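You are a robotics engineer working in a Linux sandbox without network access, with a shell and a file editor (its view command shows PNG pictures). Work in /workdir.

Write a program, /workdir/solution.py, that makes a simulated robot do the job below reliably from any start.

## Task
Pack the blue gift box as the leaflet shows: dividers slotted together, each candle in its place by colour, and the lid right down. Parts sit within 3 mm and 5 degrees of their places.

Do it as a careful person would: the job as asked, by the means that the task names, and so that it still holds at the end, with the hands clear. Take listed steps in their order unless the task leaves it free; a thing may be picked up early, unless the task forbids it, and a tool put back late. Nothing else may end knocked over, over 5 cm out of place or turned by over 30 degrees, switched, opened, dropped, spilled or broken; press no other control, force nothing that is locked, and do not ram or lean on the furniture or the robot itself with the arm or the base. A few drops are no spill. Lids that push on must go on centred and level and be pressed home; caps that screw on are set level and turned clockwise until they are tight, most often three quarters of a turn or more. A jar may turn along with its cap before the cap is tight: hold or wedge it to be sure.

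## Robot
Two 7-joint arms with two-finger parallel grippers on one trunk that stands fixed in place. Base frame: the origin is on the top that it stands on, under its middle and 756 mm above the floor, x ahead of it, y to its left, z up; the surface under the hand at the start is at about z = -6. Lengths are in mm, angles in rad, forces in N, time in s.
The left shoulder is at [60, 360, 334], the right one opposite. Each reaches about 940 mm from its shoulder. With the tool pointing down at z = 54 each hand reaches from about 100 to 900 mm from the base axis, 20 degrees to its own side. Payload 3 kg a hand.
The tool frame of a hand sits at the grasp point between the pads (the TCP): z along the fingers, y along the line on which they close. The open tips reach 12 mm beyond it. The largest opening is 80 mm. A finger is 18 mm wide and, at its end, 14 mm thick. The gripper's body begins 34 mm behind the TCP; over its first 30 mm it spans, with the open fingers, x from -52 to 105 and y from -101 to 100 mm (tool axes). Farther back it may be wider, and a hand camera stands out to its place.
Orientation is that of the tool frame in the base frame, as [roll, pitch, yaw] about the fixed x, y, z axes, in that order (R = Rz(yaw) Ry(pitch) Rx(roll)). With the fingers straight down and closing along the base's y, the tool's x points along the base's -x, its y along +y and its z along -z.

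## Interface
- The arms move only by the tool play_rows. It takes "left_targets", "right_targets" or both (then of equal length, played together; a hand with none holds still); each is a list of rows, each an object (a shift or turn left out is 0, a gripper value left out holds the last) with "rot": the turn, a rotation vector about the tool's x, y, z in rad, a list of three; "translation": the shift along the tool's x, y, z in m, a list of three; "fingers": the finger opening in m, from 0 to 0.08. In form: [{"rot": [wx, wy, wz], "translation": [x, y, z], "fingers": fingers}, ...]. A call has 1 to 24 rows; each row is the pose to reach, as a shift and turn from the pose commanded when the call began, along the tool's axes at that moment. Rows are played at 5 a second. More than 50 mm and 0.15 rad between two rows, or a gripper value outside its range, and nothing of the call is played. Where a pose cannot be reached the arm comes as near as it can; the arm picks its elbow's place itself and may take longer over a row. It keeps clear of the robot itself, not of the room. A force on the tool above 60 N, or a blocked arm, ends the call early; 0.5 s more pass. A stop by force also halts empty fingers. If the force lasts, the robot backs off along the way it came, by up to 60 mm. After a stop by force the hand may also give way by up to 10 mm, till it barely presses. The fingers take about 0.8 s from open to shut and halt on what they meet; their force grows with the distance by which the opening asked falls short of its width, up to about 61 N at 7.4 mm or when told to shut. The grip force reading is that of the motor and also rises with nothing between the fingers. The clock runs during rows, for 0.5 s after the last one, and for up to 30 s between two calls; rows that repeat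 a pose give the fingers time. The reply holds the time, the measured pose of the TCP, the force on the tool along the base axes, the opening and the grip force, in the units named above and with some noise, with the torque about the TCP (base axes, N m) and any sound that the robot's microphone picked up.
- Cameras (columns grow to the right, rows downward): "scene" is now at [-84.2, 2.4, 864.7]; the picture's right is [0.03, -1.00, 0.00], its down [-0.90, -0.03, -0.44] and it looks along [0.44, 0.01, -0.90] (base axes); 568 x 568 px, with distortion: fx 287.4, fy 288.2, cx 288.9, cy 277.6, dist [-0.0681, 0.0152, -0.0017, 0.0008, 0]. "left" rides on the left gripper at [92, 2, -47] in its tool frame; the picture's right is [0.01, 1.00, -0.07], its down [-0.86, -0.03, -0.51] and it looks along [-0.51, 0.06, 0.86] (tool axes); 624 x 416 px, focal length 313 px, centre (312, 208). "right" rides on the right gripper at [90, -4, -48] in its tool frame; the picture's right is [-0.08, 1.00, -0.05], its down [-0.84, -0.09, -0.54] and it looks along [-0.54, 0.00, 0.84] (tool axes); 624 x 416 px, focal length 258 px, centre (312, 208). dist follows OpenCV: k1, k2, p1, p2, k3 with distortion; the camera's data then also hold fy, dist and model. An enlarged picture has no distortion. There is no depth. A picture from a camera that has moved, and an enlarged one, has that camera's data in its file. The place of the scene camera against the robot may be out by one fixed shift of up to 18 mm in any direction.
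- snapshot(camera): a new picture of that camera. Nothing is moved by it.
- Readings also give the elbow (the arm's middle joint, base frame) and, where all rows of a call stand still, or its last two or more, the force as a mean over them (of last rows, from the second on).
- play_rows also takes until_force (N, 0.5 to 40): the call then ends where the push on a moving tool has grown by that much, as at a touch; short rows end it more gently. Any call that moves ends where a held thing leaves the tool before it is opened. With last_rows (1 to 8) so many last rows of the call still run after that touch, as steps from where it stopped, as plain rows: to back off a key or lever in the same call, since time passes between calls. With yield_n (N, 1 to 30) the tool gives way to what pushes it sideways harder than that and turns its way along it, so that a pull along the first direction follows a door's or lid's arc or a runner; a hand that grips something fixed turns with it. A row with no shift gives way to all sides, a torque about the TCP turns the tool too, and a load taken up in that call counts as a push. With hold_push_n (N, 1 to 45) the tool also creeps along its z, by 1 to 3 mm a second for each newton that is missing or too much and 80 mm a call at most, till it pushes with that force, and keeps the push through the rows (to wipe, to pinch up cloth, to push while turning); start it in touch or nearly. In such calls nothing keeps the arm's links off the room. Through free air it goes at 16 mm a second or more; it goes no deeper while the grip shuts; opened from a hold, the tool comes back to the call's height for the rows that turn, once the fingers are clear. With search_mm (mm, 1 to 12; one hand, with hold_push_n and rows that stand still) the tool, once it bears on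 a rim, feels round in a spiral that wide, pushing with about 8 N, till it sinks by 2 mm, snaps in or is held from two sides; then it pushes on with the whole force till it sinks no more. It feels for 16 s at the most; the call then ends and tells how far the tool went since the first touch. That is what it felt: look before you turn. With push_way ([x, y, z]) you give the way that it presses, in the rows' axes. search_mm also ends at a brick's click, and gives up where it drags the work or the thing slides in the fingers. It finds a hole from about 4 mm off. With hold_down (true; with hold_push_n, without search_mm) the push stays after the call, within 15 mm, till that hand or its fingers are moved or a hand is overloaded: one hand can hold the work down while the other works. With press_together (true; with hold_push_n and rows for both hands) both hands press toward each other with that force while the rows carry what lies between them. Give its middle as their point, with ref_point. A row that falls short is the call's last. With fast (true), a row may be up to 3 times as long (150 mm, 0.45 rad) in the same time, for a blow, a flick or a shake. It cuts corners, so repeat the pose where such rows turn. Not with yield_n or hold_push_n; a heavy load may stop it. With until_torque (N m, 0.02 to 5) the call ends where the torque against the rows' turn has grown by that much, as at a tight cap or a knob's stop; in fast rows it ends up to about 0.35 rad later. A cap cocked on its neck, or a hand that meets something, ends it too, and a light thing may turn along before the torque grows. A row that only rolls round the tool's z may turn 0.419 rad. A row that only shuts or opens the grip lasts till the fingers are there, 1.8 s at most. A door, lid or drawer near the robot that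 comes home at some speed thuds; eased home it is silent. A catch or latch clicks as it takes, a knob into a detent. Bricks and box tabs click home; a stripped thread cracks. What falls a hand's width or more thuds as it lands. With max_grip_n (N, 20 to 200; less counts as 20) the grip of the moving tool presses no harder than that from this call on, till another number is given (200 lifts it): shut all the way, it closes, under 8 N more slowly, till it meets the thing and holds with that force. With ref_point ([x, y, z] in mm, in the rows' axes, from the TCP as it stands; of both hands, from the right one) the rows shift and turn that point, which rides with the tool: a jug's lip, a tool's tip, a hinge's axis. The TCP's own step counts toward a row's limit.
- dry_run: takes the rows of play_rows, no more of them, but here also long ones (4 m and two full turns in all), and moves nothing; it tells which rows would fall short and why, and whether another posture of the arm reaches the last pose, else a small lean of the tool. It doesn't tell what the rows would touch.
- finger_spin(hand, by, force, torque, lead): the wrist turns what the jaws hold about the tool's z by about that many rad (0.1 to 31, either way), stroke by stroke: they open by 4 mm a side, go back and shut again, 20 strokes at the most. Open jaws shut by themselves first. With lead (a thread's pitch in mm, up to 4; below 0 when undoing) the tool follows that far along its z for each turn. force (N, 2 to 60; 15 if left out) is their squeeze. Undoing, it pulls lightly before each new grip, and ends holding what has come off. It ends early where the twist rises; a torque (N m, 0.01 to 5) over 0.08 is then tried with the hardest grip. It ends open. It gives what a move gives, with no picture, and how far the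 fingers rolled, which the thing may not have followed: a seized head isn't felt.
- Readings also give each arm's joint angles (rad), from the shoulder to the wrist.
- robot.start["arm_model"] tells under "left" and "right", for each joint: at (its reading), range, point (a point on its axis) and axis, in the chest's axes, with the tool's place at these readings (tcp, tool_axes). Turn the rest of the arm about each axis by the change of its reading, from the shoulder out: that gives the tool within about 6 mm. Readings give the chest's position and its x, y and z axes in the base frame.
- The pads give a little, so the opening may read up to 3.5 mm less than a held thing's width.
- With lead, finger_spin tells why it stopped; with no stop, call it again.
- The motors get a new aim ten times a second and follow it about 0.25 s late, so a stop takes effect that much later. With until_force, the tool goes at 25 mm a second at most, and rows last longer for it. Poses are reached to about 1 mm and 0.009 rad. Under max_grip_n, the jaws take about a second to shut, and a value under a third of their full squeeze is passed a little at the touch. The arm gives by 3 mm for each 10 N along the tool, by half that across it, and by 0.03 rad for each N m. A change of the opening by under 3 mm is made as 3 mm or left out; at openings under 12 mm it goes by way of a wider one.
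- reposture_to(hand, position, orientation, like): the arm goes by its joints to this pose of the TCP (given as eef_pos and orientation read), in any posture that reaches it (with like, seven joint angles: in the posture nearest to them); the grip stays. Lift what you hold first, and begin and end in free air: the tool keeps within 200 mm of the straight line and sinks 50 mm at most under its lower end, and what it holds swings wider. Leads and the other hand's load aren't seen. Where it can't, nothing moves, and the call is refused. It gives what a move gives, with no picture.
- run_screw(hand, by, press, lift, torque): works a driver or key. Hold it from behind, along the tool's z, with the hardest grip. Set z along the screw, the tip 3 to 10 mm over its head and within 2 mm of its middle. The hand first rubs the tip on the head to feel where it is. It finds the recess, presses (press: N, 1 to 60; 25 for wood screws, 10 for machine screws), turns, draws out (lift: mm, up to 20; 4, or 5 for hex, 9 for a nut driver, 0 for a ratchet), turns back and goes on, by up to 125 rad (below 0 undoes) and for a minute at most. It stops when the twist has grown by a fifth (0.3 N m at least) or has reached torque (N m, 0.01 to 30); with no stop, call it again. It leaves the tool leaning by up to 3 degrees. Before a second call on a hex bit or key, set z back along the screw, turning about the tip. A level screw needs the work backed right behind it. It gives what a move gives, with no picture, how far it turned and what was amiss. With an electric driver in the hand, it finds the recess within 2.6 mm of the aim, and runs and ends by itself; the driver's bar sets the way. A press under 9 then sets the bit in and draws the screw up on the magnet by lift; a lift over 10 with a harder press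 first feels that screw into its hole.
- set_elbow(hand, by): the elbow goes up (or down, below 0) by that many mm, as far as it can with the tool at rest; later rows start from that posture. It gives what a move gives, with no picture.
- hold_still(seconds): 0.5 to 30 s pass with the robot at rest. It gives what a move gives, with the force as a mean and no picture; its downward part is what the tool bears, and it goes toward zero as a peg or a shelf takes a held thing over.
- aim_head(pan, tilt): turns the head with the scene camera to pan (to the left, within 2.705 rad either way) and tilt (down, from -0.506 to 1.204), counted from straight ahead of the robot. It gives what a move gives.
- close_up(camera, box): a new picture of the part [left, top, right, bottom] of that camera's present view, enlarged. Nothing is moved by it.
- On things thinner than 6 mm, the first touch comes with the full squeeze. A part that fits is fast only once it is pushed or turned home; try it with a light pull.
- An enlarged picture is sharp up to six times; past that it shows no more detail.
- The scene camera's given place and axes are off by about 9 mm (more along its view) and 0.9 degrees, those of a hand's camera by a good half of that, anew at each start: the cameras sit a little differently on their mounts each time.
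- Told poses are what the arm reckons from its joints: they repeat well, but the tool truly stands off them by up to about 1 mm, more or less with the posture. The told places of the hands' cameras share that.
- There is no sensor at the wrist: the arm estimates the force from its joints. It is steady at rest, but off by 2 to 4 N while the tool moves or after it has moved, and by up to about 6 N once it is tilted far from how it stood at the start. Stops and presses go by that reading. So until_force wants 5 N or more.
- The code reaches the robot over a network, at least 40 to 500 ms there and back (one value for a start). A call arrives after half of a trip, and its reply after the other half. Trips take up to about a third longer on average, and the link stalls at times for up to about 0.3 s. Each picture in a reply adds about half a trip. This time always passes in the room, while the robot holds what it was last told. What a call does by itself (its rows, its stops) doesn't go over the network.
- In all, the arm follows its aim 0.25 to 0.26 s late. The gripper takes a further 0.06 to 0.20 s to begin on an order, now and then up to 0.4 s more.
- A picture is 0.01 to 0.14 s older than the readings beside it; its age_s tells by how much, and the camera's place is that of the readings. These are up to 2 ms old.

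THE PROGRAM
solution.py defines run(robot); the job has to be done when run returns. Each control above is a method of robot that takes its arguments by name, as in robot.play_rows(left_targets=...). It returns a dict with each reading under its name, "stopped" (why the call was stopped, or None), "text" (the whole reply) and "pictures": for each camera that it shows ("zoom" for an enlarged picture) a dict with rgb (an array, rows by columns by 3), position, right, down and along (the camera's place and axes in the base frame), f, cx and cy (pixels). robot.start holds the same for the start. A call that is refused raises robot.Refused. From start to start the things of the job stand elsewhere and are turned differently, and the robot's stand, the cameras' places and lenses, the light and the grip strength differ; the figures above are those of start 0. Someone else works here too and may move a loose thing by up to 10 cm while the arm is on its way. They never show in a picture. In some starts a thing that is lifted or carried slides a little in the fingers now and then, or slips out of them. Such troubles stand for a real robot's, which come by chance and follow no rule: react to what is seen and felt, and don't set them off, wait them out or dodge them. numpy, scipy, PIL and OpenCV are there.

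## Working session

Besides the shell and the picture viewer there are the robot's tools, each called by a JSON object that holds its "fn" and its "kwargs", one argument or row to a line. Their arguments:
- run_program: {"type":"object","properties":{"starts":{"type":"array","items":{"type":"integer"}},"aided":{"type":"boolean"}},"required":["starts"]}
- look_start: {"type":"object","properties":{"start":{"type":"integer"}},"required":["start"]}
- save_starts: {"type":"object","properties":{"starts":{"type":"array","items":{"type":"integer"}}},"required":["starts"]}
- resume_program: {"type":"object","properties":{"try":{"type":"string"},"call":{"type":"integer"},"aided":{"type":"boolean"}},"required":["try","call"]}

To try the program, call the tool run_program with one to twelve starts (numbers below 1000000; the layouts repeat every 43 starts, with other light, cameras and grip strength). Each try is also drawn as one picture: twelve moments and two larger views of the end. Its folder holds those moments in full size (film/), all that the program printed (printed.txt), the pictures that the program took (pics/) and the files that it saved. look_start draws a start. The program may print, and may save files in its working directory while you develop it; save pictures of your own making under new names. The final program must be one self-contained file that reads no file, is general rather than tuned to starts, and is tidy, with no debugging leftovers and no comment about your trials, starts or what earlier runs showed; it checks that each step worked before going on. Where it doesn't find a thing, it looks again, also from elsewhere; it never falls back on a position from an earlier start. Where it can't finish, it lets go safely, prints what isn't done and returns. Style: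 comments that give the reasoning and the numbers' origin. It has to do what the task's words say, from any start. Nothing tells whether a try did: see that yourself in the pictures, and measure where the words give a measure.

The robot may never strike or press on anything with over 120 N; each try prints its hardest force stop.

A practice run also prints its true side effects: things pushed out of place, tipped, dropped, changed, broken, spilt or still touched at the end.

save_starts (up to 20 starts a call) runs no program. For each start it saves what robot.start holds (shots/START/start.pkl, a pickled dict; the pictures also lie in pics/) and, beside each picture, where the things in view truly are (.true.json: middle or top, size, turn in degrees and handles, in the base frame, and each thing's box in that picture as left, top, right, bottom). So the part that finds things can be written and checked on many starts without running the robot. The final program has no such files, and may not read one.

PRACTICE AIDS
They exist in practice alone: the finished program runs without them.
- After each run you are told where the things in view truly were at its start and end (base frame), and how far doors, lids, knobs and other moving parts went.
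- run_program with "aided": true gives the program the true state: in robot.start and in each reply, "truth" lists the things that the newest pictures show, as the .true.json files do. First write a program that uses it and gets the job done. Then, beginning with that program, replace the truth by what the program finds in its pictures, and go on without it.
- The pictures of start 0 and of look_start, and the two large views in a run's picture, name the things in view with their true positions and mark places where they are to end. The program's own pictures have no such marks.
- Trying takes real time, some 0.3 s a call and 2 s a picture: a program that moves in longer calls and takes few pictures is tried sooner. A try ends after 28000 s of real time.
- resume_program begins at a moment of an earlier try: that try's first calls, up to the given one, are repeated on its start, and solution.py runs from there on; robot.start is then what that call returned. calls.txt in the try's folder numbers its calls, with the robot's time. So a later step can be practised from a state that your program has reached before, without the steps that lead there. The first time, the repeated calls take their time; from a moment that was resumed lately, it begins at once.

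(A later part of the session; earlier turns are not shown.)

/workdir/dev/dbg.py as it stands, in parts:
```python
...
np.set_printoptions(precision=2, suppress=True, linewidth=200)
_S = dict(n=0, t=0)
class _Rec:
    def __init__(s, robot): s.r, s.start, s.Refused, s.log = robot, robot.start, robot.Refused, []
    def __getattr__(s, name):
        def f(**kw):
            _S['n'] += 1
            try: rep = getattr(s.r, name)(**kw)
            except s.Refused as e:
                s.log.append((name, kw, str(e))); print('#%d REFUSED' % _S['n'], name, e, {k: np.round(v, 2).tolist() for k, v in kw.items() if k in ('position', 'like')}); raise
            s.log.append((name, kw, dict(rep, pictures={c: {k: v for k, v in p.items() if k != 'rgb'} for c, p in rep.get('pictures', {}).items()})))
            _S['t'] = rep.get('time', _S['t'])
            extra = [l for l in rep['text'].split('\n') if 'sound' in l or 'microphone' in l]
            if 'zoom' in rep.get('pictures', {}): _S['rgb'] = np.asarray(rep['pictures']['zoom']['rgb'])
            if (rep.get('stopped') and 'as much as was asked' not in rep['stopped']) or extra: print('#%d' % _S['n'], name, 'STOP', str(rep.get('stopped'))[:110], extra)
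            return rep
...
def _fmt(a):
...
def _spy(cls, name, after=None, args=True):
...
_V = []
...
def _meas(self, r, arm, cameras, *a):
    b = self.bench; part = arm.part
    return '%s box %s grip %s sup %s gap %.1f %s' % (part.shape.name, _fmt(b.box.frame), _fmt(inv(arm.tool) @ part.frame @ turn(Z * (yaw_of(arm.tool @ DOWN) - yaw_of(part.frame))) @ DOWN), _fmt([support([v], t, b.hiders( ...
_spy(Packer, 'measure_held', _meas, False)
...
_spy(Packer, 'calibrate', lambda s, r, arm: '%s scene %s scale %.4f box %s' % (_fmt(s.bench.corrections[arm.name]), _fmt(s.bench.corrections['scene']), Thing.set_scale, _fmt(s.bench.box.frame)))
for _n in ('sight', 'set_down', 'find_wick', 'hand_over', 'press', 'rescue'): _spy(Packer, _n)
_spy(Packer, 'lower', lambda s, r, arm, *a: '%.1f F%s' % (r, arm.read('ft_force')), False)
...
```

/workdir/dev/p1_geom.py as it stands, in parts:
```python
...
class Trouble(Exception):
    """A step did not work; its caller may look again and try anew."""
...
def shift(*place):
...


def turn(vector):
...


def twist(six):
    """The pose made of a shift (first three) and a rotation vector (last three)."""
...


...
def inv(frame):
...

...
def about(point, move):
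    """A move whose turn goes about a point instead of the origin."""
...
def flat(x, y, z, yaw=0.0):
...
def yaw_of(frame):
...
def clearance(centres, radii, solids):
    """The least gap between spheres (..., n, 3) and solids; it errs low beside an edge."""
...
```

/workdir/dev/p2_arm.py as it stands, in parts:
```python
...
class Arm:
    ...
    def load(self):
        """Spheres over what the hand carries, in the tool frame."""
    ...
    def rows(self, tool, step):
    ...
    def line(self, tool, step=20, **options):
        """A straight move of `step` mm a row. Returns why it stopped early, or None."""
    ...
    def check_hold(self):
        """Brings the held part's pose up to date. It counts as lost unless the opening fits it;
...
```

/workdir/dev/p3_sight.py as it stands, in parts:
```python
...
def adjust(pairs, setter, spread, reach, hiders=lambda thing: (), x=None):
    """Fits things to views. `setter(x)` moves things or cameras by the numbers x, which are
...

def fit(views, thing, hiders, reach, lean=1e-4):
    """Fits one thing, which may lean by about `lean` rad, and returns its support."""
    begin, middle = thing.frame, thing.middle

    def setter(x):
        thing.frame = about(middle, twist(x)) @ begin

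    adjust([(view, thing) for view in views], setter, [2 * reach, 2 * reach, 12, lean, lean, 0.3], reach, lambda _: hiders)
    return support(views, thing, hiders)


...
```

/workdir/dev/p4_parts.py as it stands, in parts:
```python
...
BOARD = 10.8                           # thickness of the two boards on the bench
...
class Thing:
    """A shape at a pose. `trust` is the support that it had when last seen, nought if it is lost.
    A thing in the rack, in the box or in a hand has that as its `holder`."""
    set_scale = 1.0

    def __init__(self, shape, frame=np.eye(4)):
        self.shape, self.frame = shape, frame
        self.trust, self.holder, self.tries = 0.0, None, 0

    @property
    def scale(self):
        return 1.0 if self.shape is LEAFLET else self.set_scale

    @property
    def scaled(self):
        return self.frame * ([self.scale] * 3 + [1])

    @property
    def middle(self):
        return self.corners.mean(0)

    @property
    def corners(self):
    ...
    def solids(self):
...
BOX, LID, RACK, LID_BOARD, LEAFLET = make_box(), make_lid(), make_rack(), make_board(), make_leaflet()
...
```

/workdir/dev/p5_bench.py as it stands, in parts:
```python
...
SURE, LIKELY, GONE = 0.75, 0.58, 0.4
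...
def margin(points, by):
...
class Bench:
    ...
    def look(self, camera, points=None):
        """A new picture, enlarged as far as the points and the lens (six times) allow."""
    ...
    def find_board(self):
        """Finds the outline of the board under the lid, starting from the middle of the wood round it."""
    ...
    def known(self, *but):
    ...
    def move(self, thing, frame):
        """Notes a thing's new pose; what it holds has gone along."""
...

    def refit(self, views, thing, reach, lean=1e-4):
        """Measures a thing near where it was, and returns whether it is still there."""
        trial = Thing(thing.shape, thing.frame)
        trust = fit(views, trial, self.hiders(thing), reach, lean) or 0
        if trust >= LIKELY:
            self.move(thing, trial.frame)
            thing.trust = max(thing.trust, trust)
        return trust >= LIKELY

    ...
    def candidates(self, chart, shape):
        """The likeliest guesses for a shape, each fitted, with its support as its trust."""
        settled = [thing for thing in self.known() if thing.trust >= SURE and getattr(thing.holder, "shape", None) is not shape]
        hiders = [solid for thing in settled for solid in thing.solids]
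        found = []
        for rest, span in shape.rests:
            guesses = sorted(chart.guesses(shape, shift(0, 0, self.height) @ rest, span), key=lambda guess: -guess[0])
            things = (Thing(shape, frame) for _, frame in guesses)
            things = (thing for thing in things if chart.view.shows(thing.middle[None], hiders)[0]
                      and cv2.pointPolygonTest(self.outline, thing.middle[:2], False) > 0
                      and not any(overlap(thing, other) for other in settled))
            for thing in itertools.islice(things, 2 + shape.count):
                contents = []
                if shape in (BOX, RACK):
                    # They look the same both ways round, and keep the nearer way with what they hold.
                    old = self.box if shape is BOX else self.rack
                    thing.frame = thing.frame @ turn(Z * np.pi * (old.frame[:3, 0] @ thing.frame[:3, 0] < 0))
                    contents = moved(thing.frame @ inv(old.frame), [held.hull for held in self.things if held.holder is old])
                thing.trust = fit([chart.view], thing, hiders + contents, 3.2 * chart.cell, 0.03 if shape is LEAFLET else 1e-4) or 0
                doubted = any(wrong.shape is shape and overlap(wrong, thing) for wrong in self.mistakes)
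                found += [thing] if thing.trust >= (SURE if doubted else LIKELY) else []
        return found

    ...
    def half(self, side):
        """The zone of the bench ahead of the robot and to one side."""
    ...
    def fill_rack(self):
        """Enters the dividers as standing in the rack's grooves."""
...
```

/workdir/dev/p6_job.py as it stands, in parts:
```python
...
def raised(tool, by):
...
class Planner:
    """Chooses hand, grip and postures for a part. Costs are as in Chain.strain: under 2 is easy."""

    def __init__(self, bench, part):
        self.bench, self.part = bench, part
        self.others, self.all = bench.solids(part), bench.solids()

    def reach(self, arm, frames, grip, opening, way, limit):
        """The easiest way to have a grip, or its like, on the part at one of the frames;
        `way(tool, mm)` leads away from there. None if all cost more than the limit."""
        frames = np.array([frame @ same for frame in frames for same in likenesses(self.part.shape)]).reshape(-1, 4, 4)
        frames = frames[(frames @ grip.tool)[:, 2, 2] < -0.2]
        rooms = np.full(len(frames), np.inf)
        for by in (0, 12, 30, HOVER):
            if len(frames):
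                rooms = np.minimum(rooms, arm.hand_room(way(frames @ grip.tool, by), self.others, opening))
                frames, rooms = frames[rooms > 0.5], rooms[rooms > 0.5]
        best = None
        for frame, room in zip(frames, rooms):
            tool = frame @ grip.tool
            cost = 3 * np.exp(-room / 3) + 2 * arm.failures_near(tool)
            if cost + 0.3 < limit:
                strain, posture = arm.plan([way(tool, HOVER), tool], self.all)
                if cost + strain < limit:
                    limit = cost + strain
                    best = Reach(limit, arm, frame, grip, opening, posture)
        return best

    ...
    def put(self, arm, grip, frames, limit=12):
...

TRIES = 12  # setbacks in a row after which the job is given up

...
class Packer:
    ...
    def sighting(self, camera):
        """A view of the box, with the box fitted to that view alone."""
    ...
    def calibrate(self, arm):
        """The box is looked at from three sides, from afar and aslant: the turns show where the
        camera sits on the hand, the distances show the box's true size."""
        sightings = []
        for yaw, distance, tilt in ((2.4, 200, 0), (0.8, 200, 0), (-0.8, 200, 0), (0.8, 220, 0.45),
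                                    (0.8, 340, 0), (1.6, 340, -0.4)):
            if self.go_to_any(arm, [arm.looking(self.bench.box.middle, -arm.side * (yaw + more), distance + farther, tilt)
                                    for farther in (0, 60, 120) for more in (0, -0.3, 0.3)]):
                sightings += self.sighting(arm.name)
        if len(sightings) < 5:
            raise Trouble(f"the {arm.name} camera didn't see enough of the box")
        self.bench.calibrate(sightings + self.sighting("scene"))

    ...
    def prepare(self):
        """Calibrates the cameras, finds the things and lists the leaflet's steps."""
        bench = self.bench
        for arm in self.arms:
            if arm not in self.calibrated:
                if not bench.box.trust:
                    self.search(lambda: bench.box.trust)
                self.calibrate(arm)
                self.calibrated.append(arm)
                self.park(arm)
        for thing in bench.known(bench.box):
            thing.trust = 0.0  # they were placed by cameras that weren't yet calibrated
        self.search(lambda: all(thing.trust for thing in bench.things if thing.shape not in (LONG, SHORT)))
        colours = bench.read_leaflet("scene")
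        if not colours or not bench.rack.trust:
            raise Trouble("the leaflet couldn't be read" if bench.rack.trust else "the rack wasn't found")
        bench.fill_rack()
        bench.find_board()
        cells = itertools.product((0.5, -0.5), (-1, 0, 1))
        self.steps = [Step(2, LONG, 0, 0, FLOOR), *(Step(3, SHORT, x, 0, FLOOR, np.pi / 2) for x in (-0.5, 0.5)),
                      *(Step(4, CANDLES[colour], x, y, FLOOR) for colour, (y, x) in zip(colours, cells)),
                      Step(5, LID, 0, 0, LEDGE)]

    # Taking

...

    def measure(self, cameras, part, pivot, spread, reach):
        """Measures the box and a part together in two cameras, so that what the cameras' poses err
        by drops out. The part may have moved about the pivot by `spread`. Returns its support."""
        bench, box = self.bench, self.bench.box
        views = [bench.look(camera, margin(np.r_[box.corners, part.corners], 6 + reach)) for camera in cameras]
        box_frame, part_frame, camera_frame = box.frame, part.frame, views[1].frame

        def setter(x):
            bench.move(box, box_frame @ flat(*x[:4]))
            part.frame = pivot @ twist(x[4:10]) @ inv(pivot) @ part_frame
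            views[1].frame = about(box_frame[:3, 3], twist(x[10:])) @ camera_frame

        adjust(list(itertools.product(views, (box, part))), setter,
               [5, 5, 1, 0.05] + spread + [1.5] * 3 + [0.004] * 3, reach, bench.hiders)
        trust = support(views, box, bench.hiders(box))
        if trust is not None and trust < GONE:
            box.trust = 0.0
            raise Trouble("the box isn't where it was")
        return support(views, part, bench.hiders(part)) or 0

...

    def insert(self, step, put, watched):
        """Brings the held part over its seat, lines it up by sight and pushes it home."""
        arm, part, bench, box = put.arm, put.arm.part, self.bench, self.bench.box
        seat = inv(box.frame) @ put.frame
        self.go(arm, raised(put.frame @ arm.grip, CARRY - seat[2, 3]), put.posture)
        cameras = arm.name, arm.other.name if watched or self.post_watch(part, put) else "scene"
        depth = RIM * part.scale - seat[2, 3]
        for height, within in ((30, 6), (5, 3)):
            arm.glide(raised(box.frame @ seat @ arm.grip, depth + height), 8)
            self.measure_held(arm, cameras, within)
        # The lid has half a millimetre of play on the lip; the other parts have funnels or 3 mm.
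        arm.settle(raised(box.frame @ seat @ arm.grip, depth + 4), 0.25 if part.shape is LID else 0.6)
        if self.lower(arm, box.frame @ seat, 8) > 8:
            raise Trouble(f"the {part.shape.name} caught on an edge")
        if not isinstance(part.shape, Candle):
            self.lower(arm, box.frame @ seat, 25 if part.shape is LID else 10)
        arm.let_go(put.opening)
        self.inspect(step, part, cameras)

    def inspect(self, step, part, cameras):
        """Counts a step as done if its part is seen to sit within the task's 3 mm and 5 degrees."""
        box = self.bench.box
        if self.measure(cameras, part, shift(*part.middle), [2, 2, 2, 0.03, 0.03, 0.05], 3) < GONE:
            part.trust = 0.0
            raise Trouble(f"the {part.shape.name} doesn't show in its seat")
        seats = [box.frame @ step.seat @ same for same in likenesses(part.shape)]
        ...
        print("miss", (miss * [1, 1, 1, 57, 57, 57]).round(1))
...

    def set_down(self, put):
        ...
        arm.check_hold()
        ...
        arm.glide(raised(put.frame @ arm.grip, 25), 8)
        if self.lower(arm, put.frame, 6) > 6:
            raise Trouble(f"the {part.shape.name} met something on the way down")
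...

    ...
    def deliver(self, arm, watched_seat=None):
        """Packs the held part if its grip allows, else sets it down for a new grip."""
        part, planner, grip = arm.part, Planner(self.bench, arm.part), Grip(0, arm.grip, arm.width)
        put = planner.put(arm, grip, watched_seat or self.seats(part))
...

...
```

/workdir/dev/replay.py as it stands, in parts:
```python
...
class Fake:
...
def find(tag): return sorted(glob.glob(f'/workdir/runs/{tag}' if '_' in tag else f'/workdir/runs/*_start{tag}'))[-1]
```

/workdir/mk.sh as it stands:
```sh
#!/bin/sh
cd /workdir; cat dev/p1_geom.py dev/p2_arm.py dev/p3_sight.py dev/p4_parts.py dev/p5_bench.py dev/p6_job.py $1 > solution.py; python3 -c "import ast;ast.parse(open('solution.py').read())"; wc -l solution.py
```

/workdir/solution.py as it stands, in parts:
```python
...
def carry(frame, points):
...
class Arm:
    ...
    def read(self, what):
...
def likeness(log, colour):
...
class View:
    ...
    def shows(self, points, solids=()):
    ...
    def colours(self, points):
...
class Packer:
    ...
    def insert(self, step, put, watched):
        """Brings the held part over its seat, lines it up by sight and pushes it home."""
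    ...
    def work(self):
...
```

View /workdir/runs/018_start0/film.png

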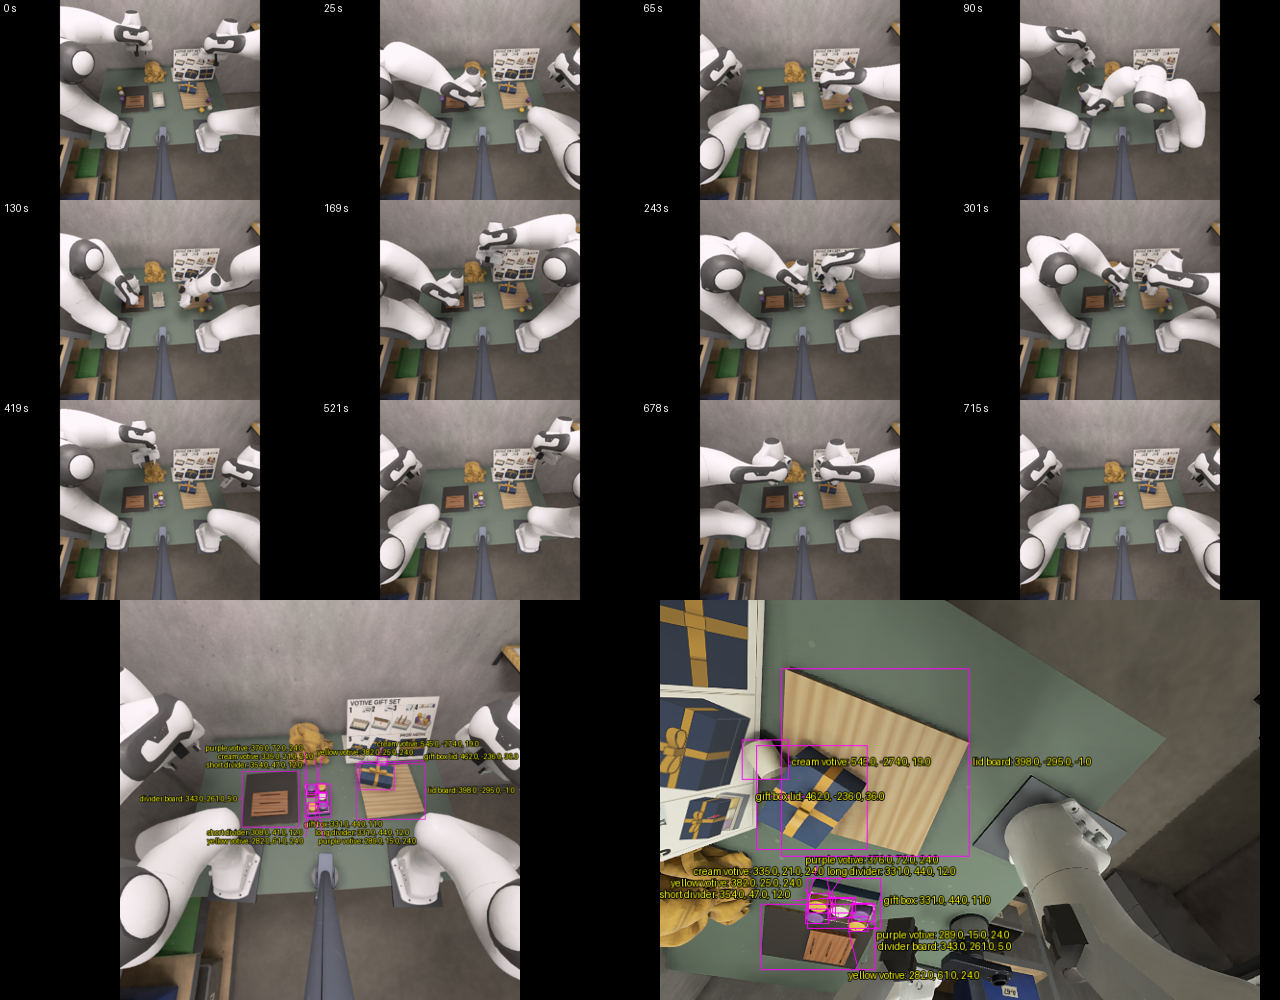

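```bash
cd /workdir && python3 - <<'E'
import pickle,numpy as np
L=pickle.load(open('dev/layouts.pkl','rb'))
for t in L[5]:
    if 'votive' in t['name'] or 'long' in t['name'] or 'lid' in t['name']: print(t)
print([ (round([t for t in T if t['name']=='lid board'][0]['size'][2],1), [round(x) for x in [t for t in T if t['name']=='divider board'][0]['size']]) for T in L.values() if any(t['name']=='lid board' for t in T) and any(t['name']=='divider board' for t in T)])
E
grep -n "yellow" runs/018_start0/printed.txt | cut -c1-200 | sed -n 3,9p; cat dev/replay.py
```

```text
{'name': 'long divider', 'centre': [307.0, 255.0, 29.0], 'size': [142.0, 2.0, 32.0], 'yaw': 72.0, 'tilt': 0, 'foot_top_z': [13.0, 45.0], 'box': [153, 295, 205, 308]}
{'name': 'cream votive', 'centre': [564.0, 370.0, 19.0], 'size': [41.0, 41.0, 58.0], 'yaw': -18.0, 'tilt': 90, 'foot_top_z': [-5.0, 43.0], 'box': [138, 224, 159, 239]}
{'name': 'purple votive', 'centre': [198.0, -406.0, 38.0], 'size': [41.0, 41.0, 58.0], 'yaw': -65.0, 'tilt': 0, 'foot_top_z': [9.0, 67.0], 'box': [415, 300, 436, 321]}
{'name': 'yellow votive', 'centre': [593.0, 242.0, 19.0], 'size': [41.0, 41.0, 58.0], 'yaw': -112.0, 'tilt': 90, 'foot_top_z': [-9.0, 48.0], 'box': [178, 211, 196, 231]}
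{'name': 'yellow votive', 'centre': [220.0, -307.0, 38.0], 'size': [41.0, 41.0, 58.0], 'yaw': -170.0, 'tilt': 0, 'foot_top_z': [10.0, 67.0], 'box': [378, 296, 398, 317]}
{'name': 'purple votive', 'centre': [386.0, 360.0, 39.0], 'size': [41.0, 41.0, 58.0], 'yaw': -1.0, 'tilt': 0, 'foot_top_z': [10.0, 68.0], 'box': [132, 269, 153, 289]}
{'name': 'cream votive', 'centre': [171.0, -206.0, 20.0], 'size': [41.0, 41.0, 58.0], 'yaw': 85.0, 'tilt': 90, 'foot_top_z': [-8.0, 48.0], 'box': [346, 318, 363, 342]}
{'name': 'gift box lid', 'centre': [400.0, -346.0, 42.0], 'size': [154.0, 105.0, 66.0], 'yaw': 83.0, 'tilt': 0, 'foot_top_z': [10.0, 75.0], 'box': [357, 230, 416, 269]}
{'name': 'lid board', 'centre': [338.0, -341.0, 4.0], 'size': [268.0, 261.0, 10.0], 'yaw': -101.0, 'tilt': 0, 'foot_top_z': [-1.0, 10.0], 'box': [341, 233, 438, 318]}
[(11.0, [250, 269, 22]), (11.0, [259, 279, 23]), (10.0, [250, 270, 22]), (11.0, [253, 272, 22]), (11.0, [247, 266, 22]), (10.0, [260, 280, 23]), (11.0, [243, 262, 22]), (10.0, [258, 278, 23]), (11.0, [241, 260, 21]), (11.0, [242, 261, 21]), (11.0, [245, 264, 22]), (10.0, [256, 276, 23]), (11.0, [259, 279, 23]), (11.0, [254, 274, 22]), (11.0, [249, 268, 22]), (10.0, [242, 261, 21]), (11.0, [246, 265, 22]), (12.0, [259, 279, 23]), (10.0, [245, 264, 22]), (11.0, [242, 261, 21]), (11.0, [244, 263, 22]), (11.0, [250, 270, 22]), (11.0, [255, 275, 23]), (11.0, [254, 273, 22]), (11.0, [259, 279, 23]), (11.0, [252, 271, 22]), (10.0, [243, 262, 22])]
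5:#45 t70 read_leaflet scene -> (yellow,cream,purple,purple,cream,yellow)
31:#133 t198 move  -> yellow candle@[426. 415.  19.] left d0.0 take 1.2(0 deg) put 1.6(0 deg) w39
32:#137 t206 sight left yellow candle@[426. 415.  19.] True -> 5.14
33:#140 t208 sight left yellow candle@[429. 419.  18.] False -> 0.81
34:#149 t221 measure_held  -> yellow candle box [330.5  45.3  -5.8   0.    0.    7.8] grip [-1.6  0.5 48.1 -0.4 -3.3 -0. ] sup (0.84,0.91,0.86,0.22) gap 37.8 right
35:#152 t223 measure_held  -> yellow candle box [330.5  45.5  -5.7   0.    0.    7.9] grip [-0.5  0.6 47.3 -0.5 -3.6  0. ] sup (0.85,0.88,0.73,0.28) gap 37.8 right
66:#260 t376 move  -> yellow candle@[ 235. -331.   19.] right d4.0 take 1.0(57 deg) put 2.7(57 deg) w39
"""replay(run) -> fake robot that gives back the recorded replies"""
import pickle,glob,numpy as np,sys
from PIL import Image
class End(BaseException): pass
class Fake:
    replay=True
    class Refused(Exception): pass
    def __init__(s,run,upto=10**9):
        s.run=run; s.start,s.log=pickle.load(open(run+'/rec.pkl','rb')); s.i=0; s.upto=upto
        s.pics=sorted(glob.glob(run+'/pics/*_zoom.png'),key=lambda f:int(f.split('/')[-1].split('_')[0])); s.k=0
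    def __getattr__(s,name):
        def f(**kw):
            if s.i>=min(len(s.log),s.upto): raise End()
            n,k,rep=s.log[s.i]; s.i+=1
            if n!=name or k.get('camera')!=kw.get('camera'): print('DIVERGED at',s.i,n,name); raise End()
            if isinstance(rep,str): raise s.Refused(rep)
            rep=dict(rep)
            if 'zoom' in rep['pictures']: rep['pictures']={'zoom':dict(rep['pictures']['zoom'],rgb=np.array(Image.open(s.pics[s.k]).convert('RGB')))}; s.k+=1
            return rep
        return f
def find(tag): return sorted(glob.glob(f'/workdir/runs/{tag}' if '_' in tag else f'/workdir/runs/*_start{tag}'))[-1]
```

```bash
cd /workdir && cat mont.py; ls runs/018_start0 | grep "o1[3-6]" | tr '\n' ' '; python3 mont.py m.png 2 1 runs/018_start0/o140.jpg runs/018_start0/o151.jpg runs/018_start0/o152.jpg runs/018_start0/o159.jpg runs/018_start0/o160.jpg runs/018_start1/o392.jpg runs/018_start1/o393.jpg
```

```text
import sys,numpy as np
from PIL import Image,ImageDraw
out=sys.argv[1]; n=int(sys.argv[2]); sc=float(sys.argv[3]); fs=sys.argv[4:]
ims=[]
for f in fs:
    im=Image.open(f).convert('RGB'); im=im.resize((int(im.width*sc),int(im.height*sc)),Image.LANCZOS)
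    ImageDraw.Draw(im).text((2,2),f.replace('runs/','').replace('pics/',''),fill=(255,0,0)); ims.append(im)
w=max(i.width for i in ims); h=max(i.height for i in ims)
M=Image.new('RGB',(w*n,h*((len(ims)+n-1)//n)))
for i,im in enumerate(ims): M.paste(im,(i%n*w,i//n*h))
M.save(out)
o132.jpg o133.jpg o137.jpg o140.jpg o148.jpg o149.jpg o151.jpg o152.jpg o159.jpg o160.jpg o166.jpg o169.jpg 
```

View /workdir/m.png

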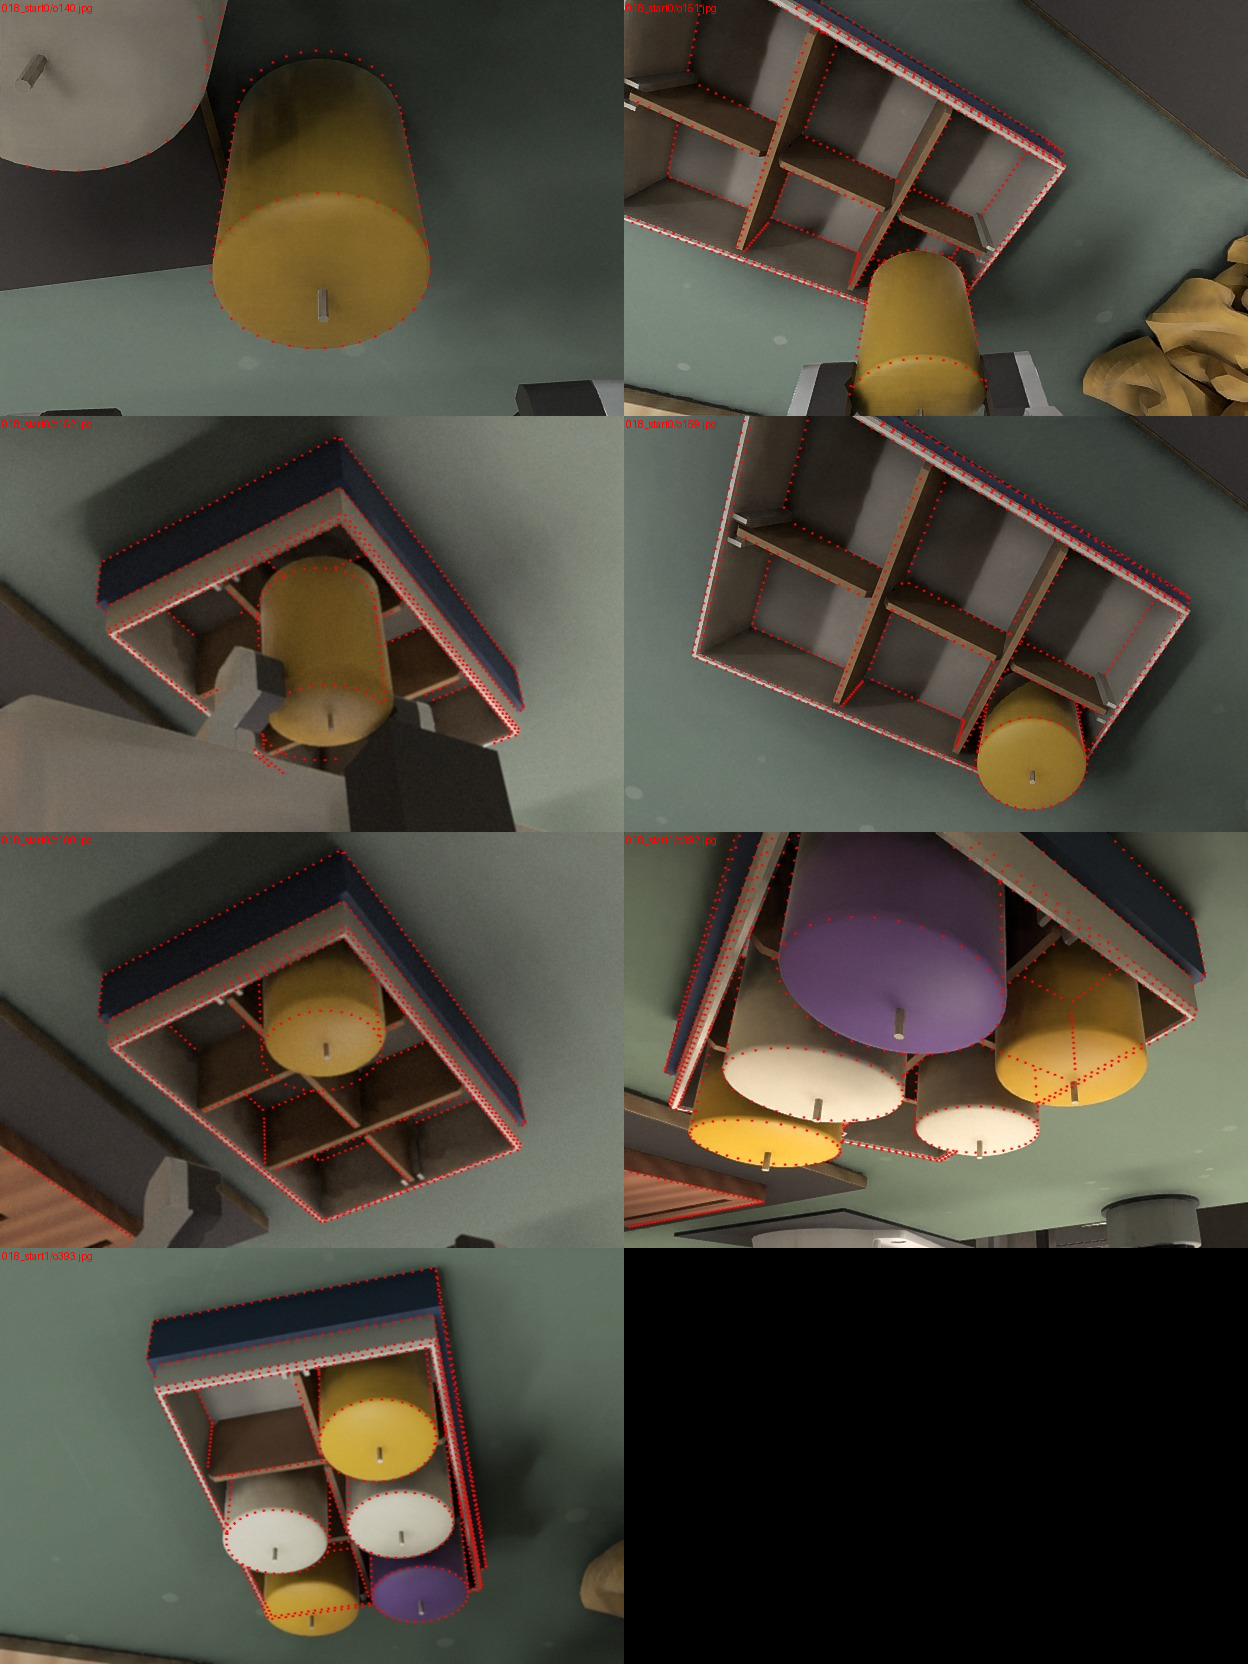

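```bash
cd /workdir && cp solution.py runs/018_start0/sol.py && cp solution.py runs/018_start1/sol.py && grep -A6 "^#373" runs/018_start1/printed.txt | cut -c1-220; cat > dev/t11.py <<'E'
import sys,io,contextlib,os
sys.path.insert(0,'/workdir/dev')
from replay import *
run_=find(sys.argv[1]); N=int(sys.argv[2])
src=open(run_+'/sol.py').read().split('# ======================= development')[0]
exec(src)
np.set_printoptions(precision=2,suppress=True,linewidth=200)
F=Fake(run_,N); P=Packer(F)
old=support
def support(views,thing,hiders=()):
    r=old(views,thing,hiders)
    if F.i>=N:
        print(thing.shape.name,thing.middle,r,[old([v],thing,hiders) for v in views])
        for v in views:
            for c,sp in thing.shape.patches.items():
                sp=carry(thing.scaled,sp); print(likeness(v.colours(sp),c),v.shows(sp,hiders))
    return r
try: P.work()
except End: pass
E
python3 dev/t11.py 018_start1 393 2>&1 | tail -8
```

```text
#373 t578 sight right yellow candle@[ 283. -370.   31.] False -> 1.79
#382 t592 measure_held  -> yellow candle box [397.5  34.2  -2.5   0.    0.  -58.9] grip [28.1  0.2 39.9 -0.1 35.3  0.2] sup (0.80,0.84,0.88,0.73) gap 40.0 left
#385 t595 measure_held  -> yellow candle box [397.6  34.2  -2.4   0.    0.  -58.9] grip [28.4  0.2 39.8 -0.2 35.1 -0.1] sup (0.81,0.87,0.81,0.73) gap 40.0 left
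#388 t603 lower  -> 3.5 F[ 2.2  2.2 -0.7]
Setback: the yellow candle doesn't show in its seat.
#393 t608 move  -> purple candle@[ 188. -193.   19.] left d0.0 take 0.8(0 deg) put 2.0(0 deg) w40
#399 t620 sight left purple candle@[ 188. -193.   19.] True -> 8.04
miss [ 0.7  0.9 -0.7 -0.1 -0.8 -0. ]
Setback: the yellow candle isn't where it was.
miss [ 1.  -1.3 -0.7 -0.9 -0.4  0.5]
box [397.55  34.19  15.09] 0.9155080213903743 [0.8928571428571429, 0.9318600368324125]
yellow candle [402.07 -17.94  28.9 ] 0.21359223300970873 [0.27450980392156865, 0.15384615384615385]
[0.38 0.82 0.5  0.41 0.74 0.89] [ True  True  True  True  True  True]
[0.03 0.59 0.34 0.03 0.34 0.99] [False  True  True False  True  True]
Setback: the yellow candle doesn't show in its seat.
```

```bash
cd /workdir && python3 dev/rec.py 018_start1 383 391 | cut -c1-260; python3 dev/rec.py 018_start1 356 362 | cut -c1-260
```

```text
383 play_rows right (4, {'translation': [14.44, -0.03, 20.56], 'rot': [0.0, -0.02, -0.0]}) {} -> [401.7 -20.1  86.9] F [0.9 1.1 0.8] gap 40.0 q [ 0.57  0.44  0.07  2.16  0.52  1.02 -2.63] None
384 close_up right
385 close_up left
386 play_rows right (1, {'translation': [-4.58, -0.09, -5.67], 'rot': [0.0, 0.0, 0.0]}) {} -> [401.6 -19.   93.7] F [-0.1  2.2  1.9] gap 40.0 q [ 0.57  0.42  0.07  2.16  0.51  1.03 -2.63] None
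387 play_rows right (3, {'translation': [4.6, 0.02, 6.55], 'rot': [0.0, 0.0, 0.0]}) {} -> [401.3 -19.2  85.9] F [1.2 1.  0.9] gap 40.0 q [ 0.57  0.44  0.07  2.15  0.52  1.02 -2.63] None
388 play_rows right (21, {'translation': [23.78, 0.09, 33.87], 'rot': [0.0, 0.0, 0.0]}) {'until_force': 8} -> [401.8 -19.2  52.4] F [ 2.2  2.2 -0.7] gap 40.0 q [ 0.59  0.52  0.06  2.14  0.54  0.97 -2.68] stopped in row 21 (right hand): the force on the tool ch
389 play_rows right (2, {'fingers': 46.22}) {} -> [400.9 -18.8  52.7] F [1.1 0.4 0.9] gap 45.7 q [ 0.59  0.52  0.06  2.14  0.54  0.97 -2.67] None
390 play_rows right (8, {'translation': [-43.21, -0.53, -61.3], 'rot': [0.0, 0.0, 0.0]}) {} -> [401.1 -19.  127.7] F [ 0.   2.1 -0.1] gap 45.7 q [ 0.58  0.35  0.06  2.16  0.5   1.1  -2.6 ] None
391 play_rows right (2, {'fingers': 80.0}) {} -> [401.1 -19.  127.5] F [-0.1  2.  -0.1] gap 79.9 q [ 0.58  0.35  0.06  2.16  0.5   1.1  -2.6 ] None
356 close_up right
357 close_up left
358 play_rows right (1, {'translation': [-4.18, -0.76, -5.76], 'rot': [0.0, -0.0, -0.0]}) {} -> [391.2  86.6  92.7] F [1.  1.4 0.5] gap 39.6 q [ 0.68  0.5   0.13  2.05  0.66  0.89 -2.35] None
359 play_rows right (3, {'translation': [4.42, 0.0, 6.67], 'rot': [0.0, 0.0, 0.0]}) {} -> [391.4  87.1  84.8] F [2.1 1.  1.4] gap 39.6 q [ 0.68  0.52  0.13  2.04  0.66  0.87 -2.35] None
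360 play_rows right (21, {'translation': [22.89, 0.01, 34.55], 'rot': [0.0, 0.0, 0.0]}) {'until_force': 8} -> [392.2  87.3  47.7] F [0.  2.6 2.1] gap 39.6 q [ 0.67  0.61  0.15  2.02  0.67  0.82 -2.39] stopped in row 21 (right hand): the force on the tool chang
361 play_rows right (2, {'fingers': 46.22}) {} -> [391.2  86.3  47.8] F [0.5 0.2 1.8] gap 46.4 q [ 0.66  0.61  0.15  2.02  0.68  0.81 -2.39] None
362 play_rows right (8, {'translation': [-41.16, -0.1, -62.69], 'rot': [0.0, 0.0, 0.0]}) {} -> [391.4  86.  121.8] F [2.5 2.5 0.1] gap 46.4 q [ 0.65  0.44  0.15  2.06  0.63  0.92 -2.31] None
```

```bash
cd /workdir && python3 mont.py m.png 3 0.6 runs/018_start1/o0{12,14,16,18,20,22}.jpg runs/018_start0/o{303,297,301}.jpg 2>&1 | tail -1; ls runs/018_start0 | grep "o29\|o30" | tr '\n' ' '; ls runs/018_start1 | grep "o0[0-2]" | tr '\n' ' '
```

```text
FileNotFoundError: [Errno 2] No such file or directory: 'runs/018_start0/o301.jpg'
o291.jpg o296.jpg o297.jpg o303.jpg o305.jpg o308.jpg o309.jpg o007.jpg o008.jpg o009.jpg o010.jpg o012.jpg o014.jpg o016.jpg o018.jpg o020.jpg o022.jpg o024.jpg o026.jpg o028.jpg 
```

```bash
cd /workdir && python3 mont.py m.png 3 0.7 runs/018_start1/o0{12,14,16,18,20,22}.jpg runs/018_start0/o{303,297,305}.jpg 2>&1 | tail -1
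```

```text
(no output)
```

View /workdir/m.png

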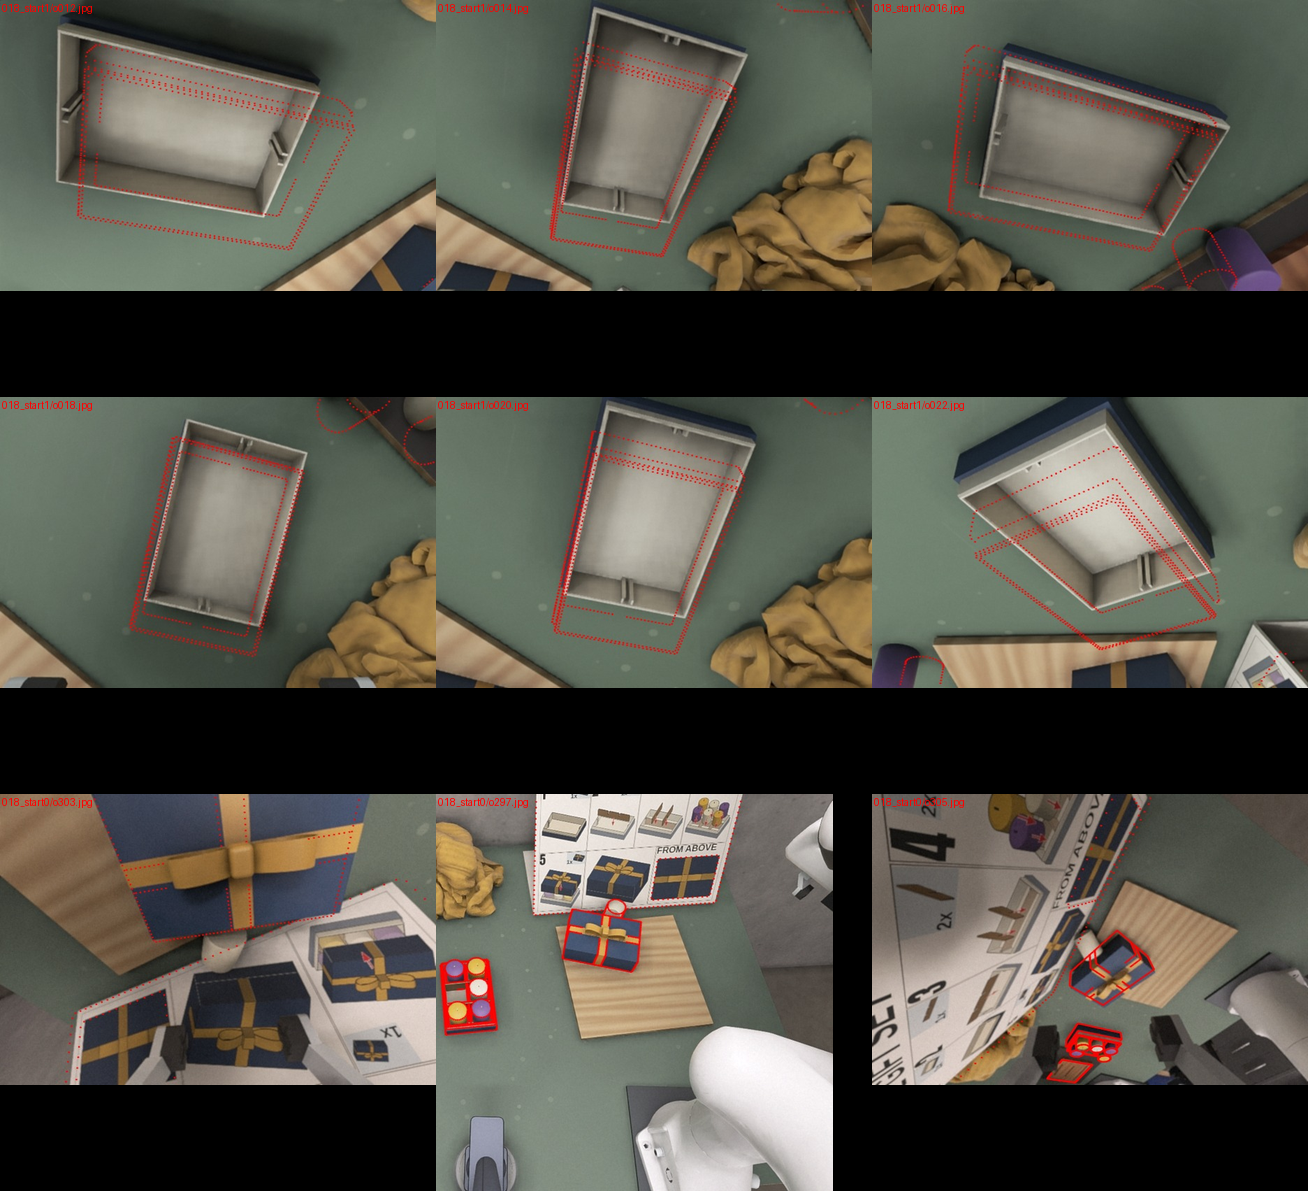

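```bash
cd /workdir && python3 - <<'E'
import re
def sub(f,a,b,n=1):
    s=open(f).read(); assert s.count(a)>=1,(f,a); open(f,'w').write(s.replace(a,b) if n==0 else s.replace(a,b,n))
f='dev/p3_sight.py'
sub(f,'''def fit(views, thing, hiders, reach, lean=1e-4):
    """Fits one thing, which may lean by about `lean` rad, and returns its support."""''','''def fit(views, thing, hiders, reach, lean=1e-4, rise=12):
    """Fits one thing, which may lean by about `lean` rad and stand `rise` mm higher or lower.
    Returns its support."""''')
sub(f,"[2 * reach, 2 * reach, 12, lean, lean, 0.3]","[2 * reach, 2 * reach, rise, lean, lean, 0.3]")
f='dev/p4_parts.py'
sub(f,'''    @property
    def upright(self):''','''    @property
    def foot(self):
        return carry(self.scaled, self.shape.rows[:, :3] if isinstance(self.shape, Candle) else self.shape.corners)[:, 2].min()

    @property
    def upright(self):''')
f='dev/p5_bench.py'
sub(f,'''    def refit(self, views, thing, reach, lean=1e-4):
        """Measures a thing near where it was, and returns whether it is still there."""
        trial = Thing(thing.shape, thing.frame)
        trust = fit(views, trial, self.hiders(thing), reach, lean) or 0
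''','''    def ground(self, thing):
        """The height of the bench or the board under a thing."""
        boards = self.board + self.rack.solids[1:] * bool(self.rack.trust)
        on_board = thing.shape is RACK or clearance(np.array([[*thing.middle[:2], self.height + 5]]), 0, boards) < 0
        return self.height + BOARD * on_board

    def fit_resting(self, view, thing, hiders, reach):
        """One view tells a thing's distance only to some percent. Within that, the thing is taken
        to rest on the ground, which makes its place much more exact. Returns its support."""
        trust = fit([view], thing, hiders, reach) or 0
        way = thing.middle - view.eye
        slide = (self.ground(thing) - thing.foot) / way[2]
        if trust < GONE or abs(slide) > 0.05:
            return trust
        thing.frame = shift(*way * slide) @ thing.frame
        return max(trust, fit([view], thing, hiders, 3, rise=0.1) or 0)

    def refit(self, views, thing, reach, lean=0):
        """Measures a thing near where it was, and returns whether it is still there."""
        trial, hiders = Thing(thing.shape, thing.frame), self.hiders(thing)
        trust = fit(views, trial, hiders, reach, lean) or 0 if lean else self.fit_resting(views[0], trial, hiders, reach)
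''')
sub(f,'''                thing.trust = fit([chart.view], thing, hiders + contents, 3.2 * chart.cell, 0.03 if shape is LEAFLET else 1e-4) or 0
''','''                if shape is LEAFLET:
                    thing.trust = fit([chart.view], thing, hiders, 3.2 * chart.cell, 0.03) or 0
                else:
                    thing.trust = self.fit_resting(chart.view, thing, hiders + contents, 3.2 * chart.cell)
''')
f='dev/p6_job.py'
sub(f,'''                sightings += self.sighting(arm.name)
''','''                sightings += self.sighting(arm.name)
            if len(sightings) == 1:  # already nearer the truth than the scene camera's guess
                self.bench.box.frame = flat(*sightings[0][2].frame[:3, 3], yaw_of(sightings[0][2].frame))
''')
sub(f,'''        bench.fill_rack()
        bench.find_board()
''','''        bench.fill_rack()
        bench.find_board()
        for arm in self.arms:
            view = bench.look("scene", list(itertools.product(*bench.half(arm.side).T, [bench.height])))
            for thing in bench.known(bench.box, bench.leaflet):
                if not thing.holder and arm.side * thing.middle[1] > 0:
                    bench.refit([view], thing, 4)
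''')
sub(f,'''    def __init__(self, bench, part):
        self.bench, self.part = bench, part
''','''    def __init__(self, bench, part, room=1.0):
        self.bench, self.part, self.room = bench, part, room  # the least gap between hand and things, in mm
''')
sub(f,"frames[rooms > 0.5], rooms[rooms > 0.5]","frames[rooms > self.room], rooms[rooms > self.room]")
sub(f,"Planner(self.bench, arm.part), Grip","Planner(self.bench, arm.part, -1), Grip")
a=open(f).read(); i=a.index("    def measure(self"); j=a.index("    def insert(self")
a=a[:i]+'''    def measure(self, cameras, part, guesses, pivot, spread):
        """Measures the box and a part together in two cameras, so that what the cameras' poses err
        by drops out. The part is sought round each guess in turn, from which it may have moved
        about the pivot by `spread`, until one fits well in both. Returns its support."""
        bench, box = self.bench, self.bench.box
        views = [bench.look(camera, margin(np.r_[box.corners, part.corners], 12)) for camera in cameras]
        box_frame, camera_frame, results = box.frame, views[1].frame, []
        for guess in guesses:
            def setter(x, guess=guess):
                bench.move(box, box_frame @ flat(*x[:4]))
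                part.frame = pivot @ twist(x[4:10]) @ inv(pivot) @ guess
                views[1].frame = about(box_frame[:3, 3], twist(x[10:])) @ camera_frame

            x = adjust(list(itertools.product(views, (box, part))), setter,
                       [5, 5, 1, 0.05] + spread + [1.5] * 3 + [0.004] * 3, 5, bench.hiders)
            trusts = [trust for view in views if (trust := support([view], part, bench.hiders(part))) is not None] or [0]
            results.append((np.mean(trusts), functools.partial(setter, x)))
            if min(trusts) > LIKELY:
                break
        trust, restore = max(results, key=lambda result: result[0])
        restore()
        if (support(views, box, bench.hiders(box)) or 1) < GONE:
            box.trust = 0.0
            raise Trouble("the box isn't where it was")
        return trust

    def measure_held(self, arm, cameras):
        """Measures how the part sits in the fingers: it can slide and swivel between their faces."""
        arm.check_hold()
        slips = [shift(0, 0, -drop) @ arm.tool @ shift(side, 0, 0) @ turn(Y * swivel)
                 for side, swivel in ((0, 0), (0, 0.2), (0, -0.2), (6, 0), (-6, 0)) for drop in (0, 5, -4)]
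        trust = self.measure(cameras, arm.part, [slip @ inv(arm.grip) for slip in slips], arm.tool, [3, 0.7, 3, 0.01, 0.1, 0.01])
        arm.grip = inv(arm.part.frame) @ arm.tool
        return trust

    def lower(self, arm, frame, force):
        """Lowers the held part toward a frame, and returns how many mm it stays short. A stop by
        force makes the hand give way, so the last 4 mm are a plain push, against the arm's own
        spring of 0.3 mm for each newton."""
        arm.check_hold()
        home = raised(arm.aim, (frame - arm.part.frame)[2, 3])
        if not arm.line(raised(home, 4), 2, until_force=8):
            arm.line(raised(home, -0.3 * force), 1.5)
        arm.check_hold()
        return (arm.part.frame - frame)[2, 3]

'''+a[j:]
a=a.replace('''        for height, within in ((30, 6), (5, 3)):''','''        for height in (30, 5):''').replace("self.measure_held(arm, cameras, within)","self.measure_held(arm, cameras)")
a=a.replace('''        if self.lower(arm, box.frame @ seat, 8) > 8:
            raise Trouble(f"the {part.shape.name} caught on an edge")
        if not isinstance(part.shape, Candle):
            self.lower(arm, box.frame @ seat, 25 if part.shape is LID else 10)
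''','''        if self.lower(arm, box.frame @ seat, 25 if part.shape is LID else 7) > 3:
            raise Trouble(f"the {part.shape.name} caught on an edge")
''')
a=a.replace('''        if self.measure(cameras, part, shift(*part.middle), [2, 2, 2, 0.03, 0.03, 0.05], 3) < GONE:''','''        if self.measure(cameras, part, [box.frame @ step.seat, part.frame], shift(*part.middle), [2, 2, 2, 0.03, 0.03, 0.05]) < GONE:''')
a=a.replace("self.lower(arm, put.frame, 6) > 6","self.lower(arm, put.frame, 3) > 4")
open(f,'w').write(a)

s=open('dev/dbg.py').read()
s=s.replace("_S = dict(n=0, t=0)",'''_S = dict(n=0, t=0, truth=[], out=0)
_LOG = open('log.txt', 'w'); _print = print
def print(*a):
    _print(*a, file=_LOG, flush=True)
    if str(a[0]).startswith(('Setback', 'END', 'CRASH', 'TROUBLE', 'Not', 'Done', 'The')) and (_S['out'] < 8 or not str(a[0]).startswith('Setback')):
        _S['out'] += 1; _print('#%d' % _S['n'], *[str(x)[:700 if a[0] == 'CRASH' else 90] for x in a])
def _true(part):
    name = {'box': 'gift box', 'lid': 'gift box lid', 'rack': 'divider board'}.get(part.shape.name, part.shape.name.replace('candle', 'votive'))
    mid = carry(part.scaled, [0, 0, {'lid': 31.9, 'box': 17.05}.get(part.shape.name, 28 if 'candle' in part.shape.name else 15.45)])
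    T = [t for t in _S['truth'] if t['name'] == name and 'centre' in t]
    if not T: return ''
    t = min(T, key=lambda t: np.linalg.norm(mid - t['centre']))
    return ' ERR%s tilt %s' % ((mid - t['centre']).round(1), t.get('tilt'))''')
s=s.replace("            _S['t'] = rep.get('time', _S['t'])\n","            _S['t'] = rep.get('time', _S['t'])\n            if rep.get('truth'): _S['truth'] = list(rep['truth'].values()) if isinstance(rep['truth'], dict) else rep['truth']\n")
s=s.replace("if 'sound' in l or 'microphone' in l","if 'heard' in l")
s=s.replace("arm.gap, cameras[1])","arm.gap, cameras[1] + _true(part))")
s=s.replace("for _n in ('sight', 'set_down',","_spy(Packer, 'sight', lambda s, r, arm, part, *a: _fmt(r) + _true(part))\n_spy(Packer, 'inspect', lambda s, r, step, part, *a: _true(part) + ' sup ' + _fmt([support([v], part, s.bench.hiders(part)) for v in _V[-2:]]), False)\nfor _n in ('set_down',")
open('dev/dbg.py','w').write(s)
E
sed -i 's/TRIES = 12/TRIES = 5/' dev/p6_job.py; ./mk.sh dev/dbg.py
```

```text
1923 solution.py
```

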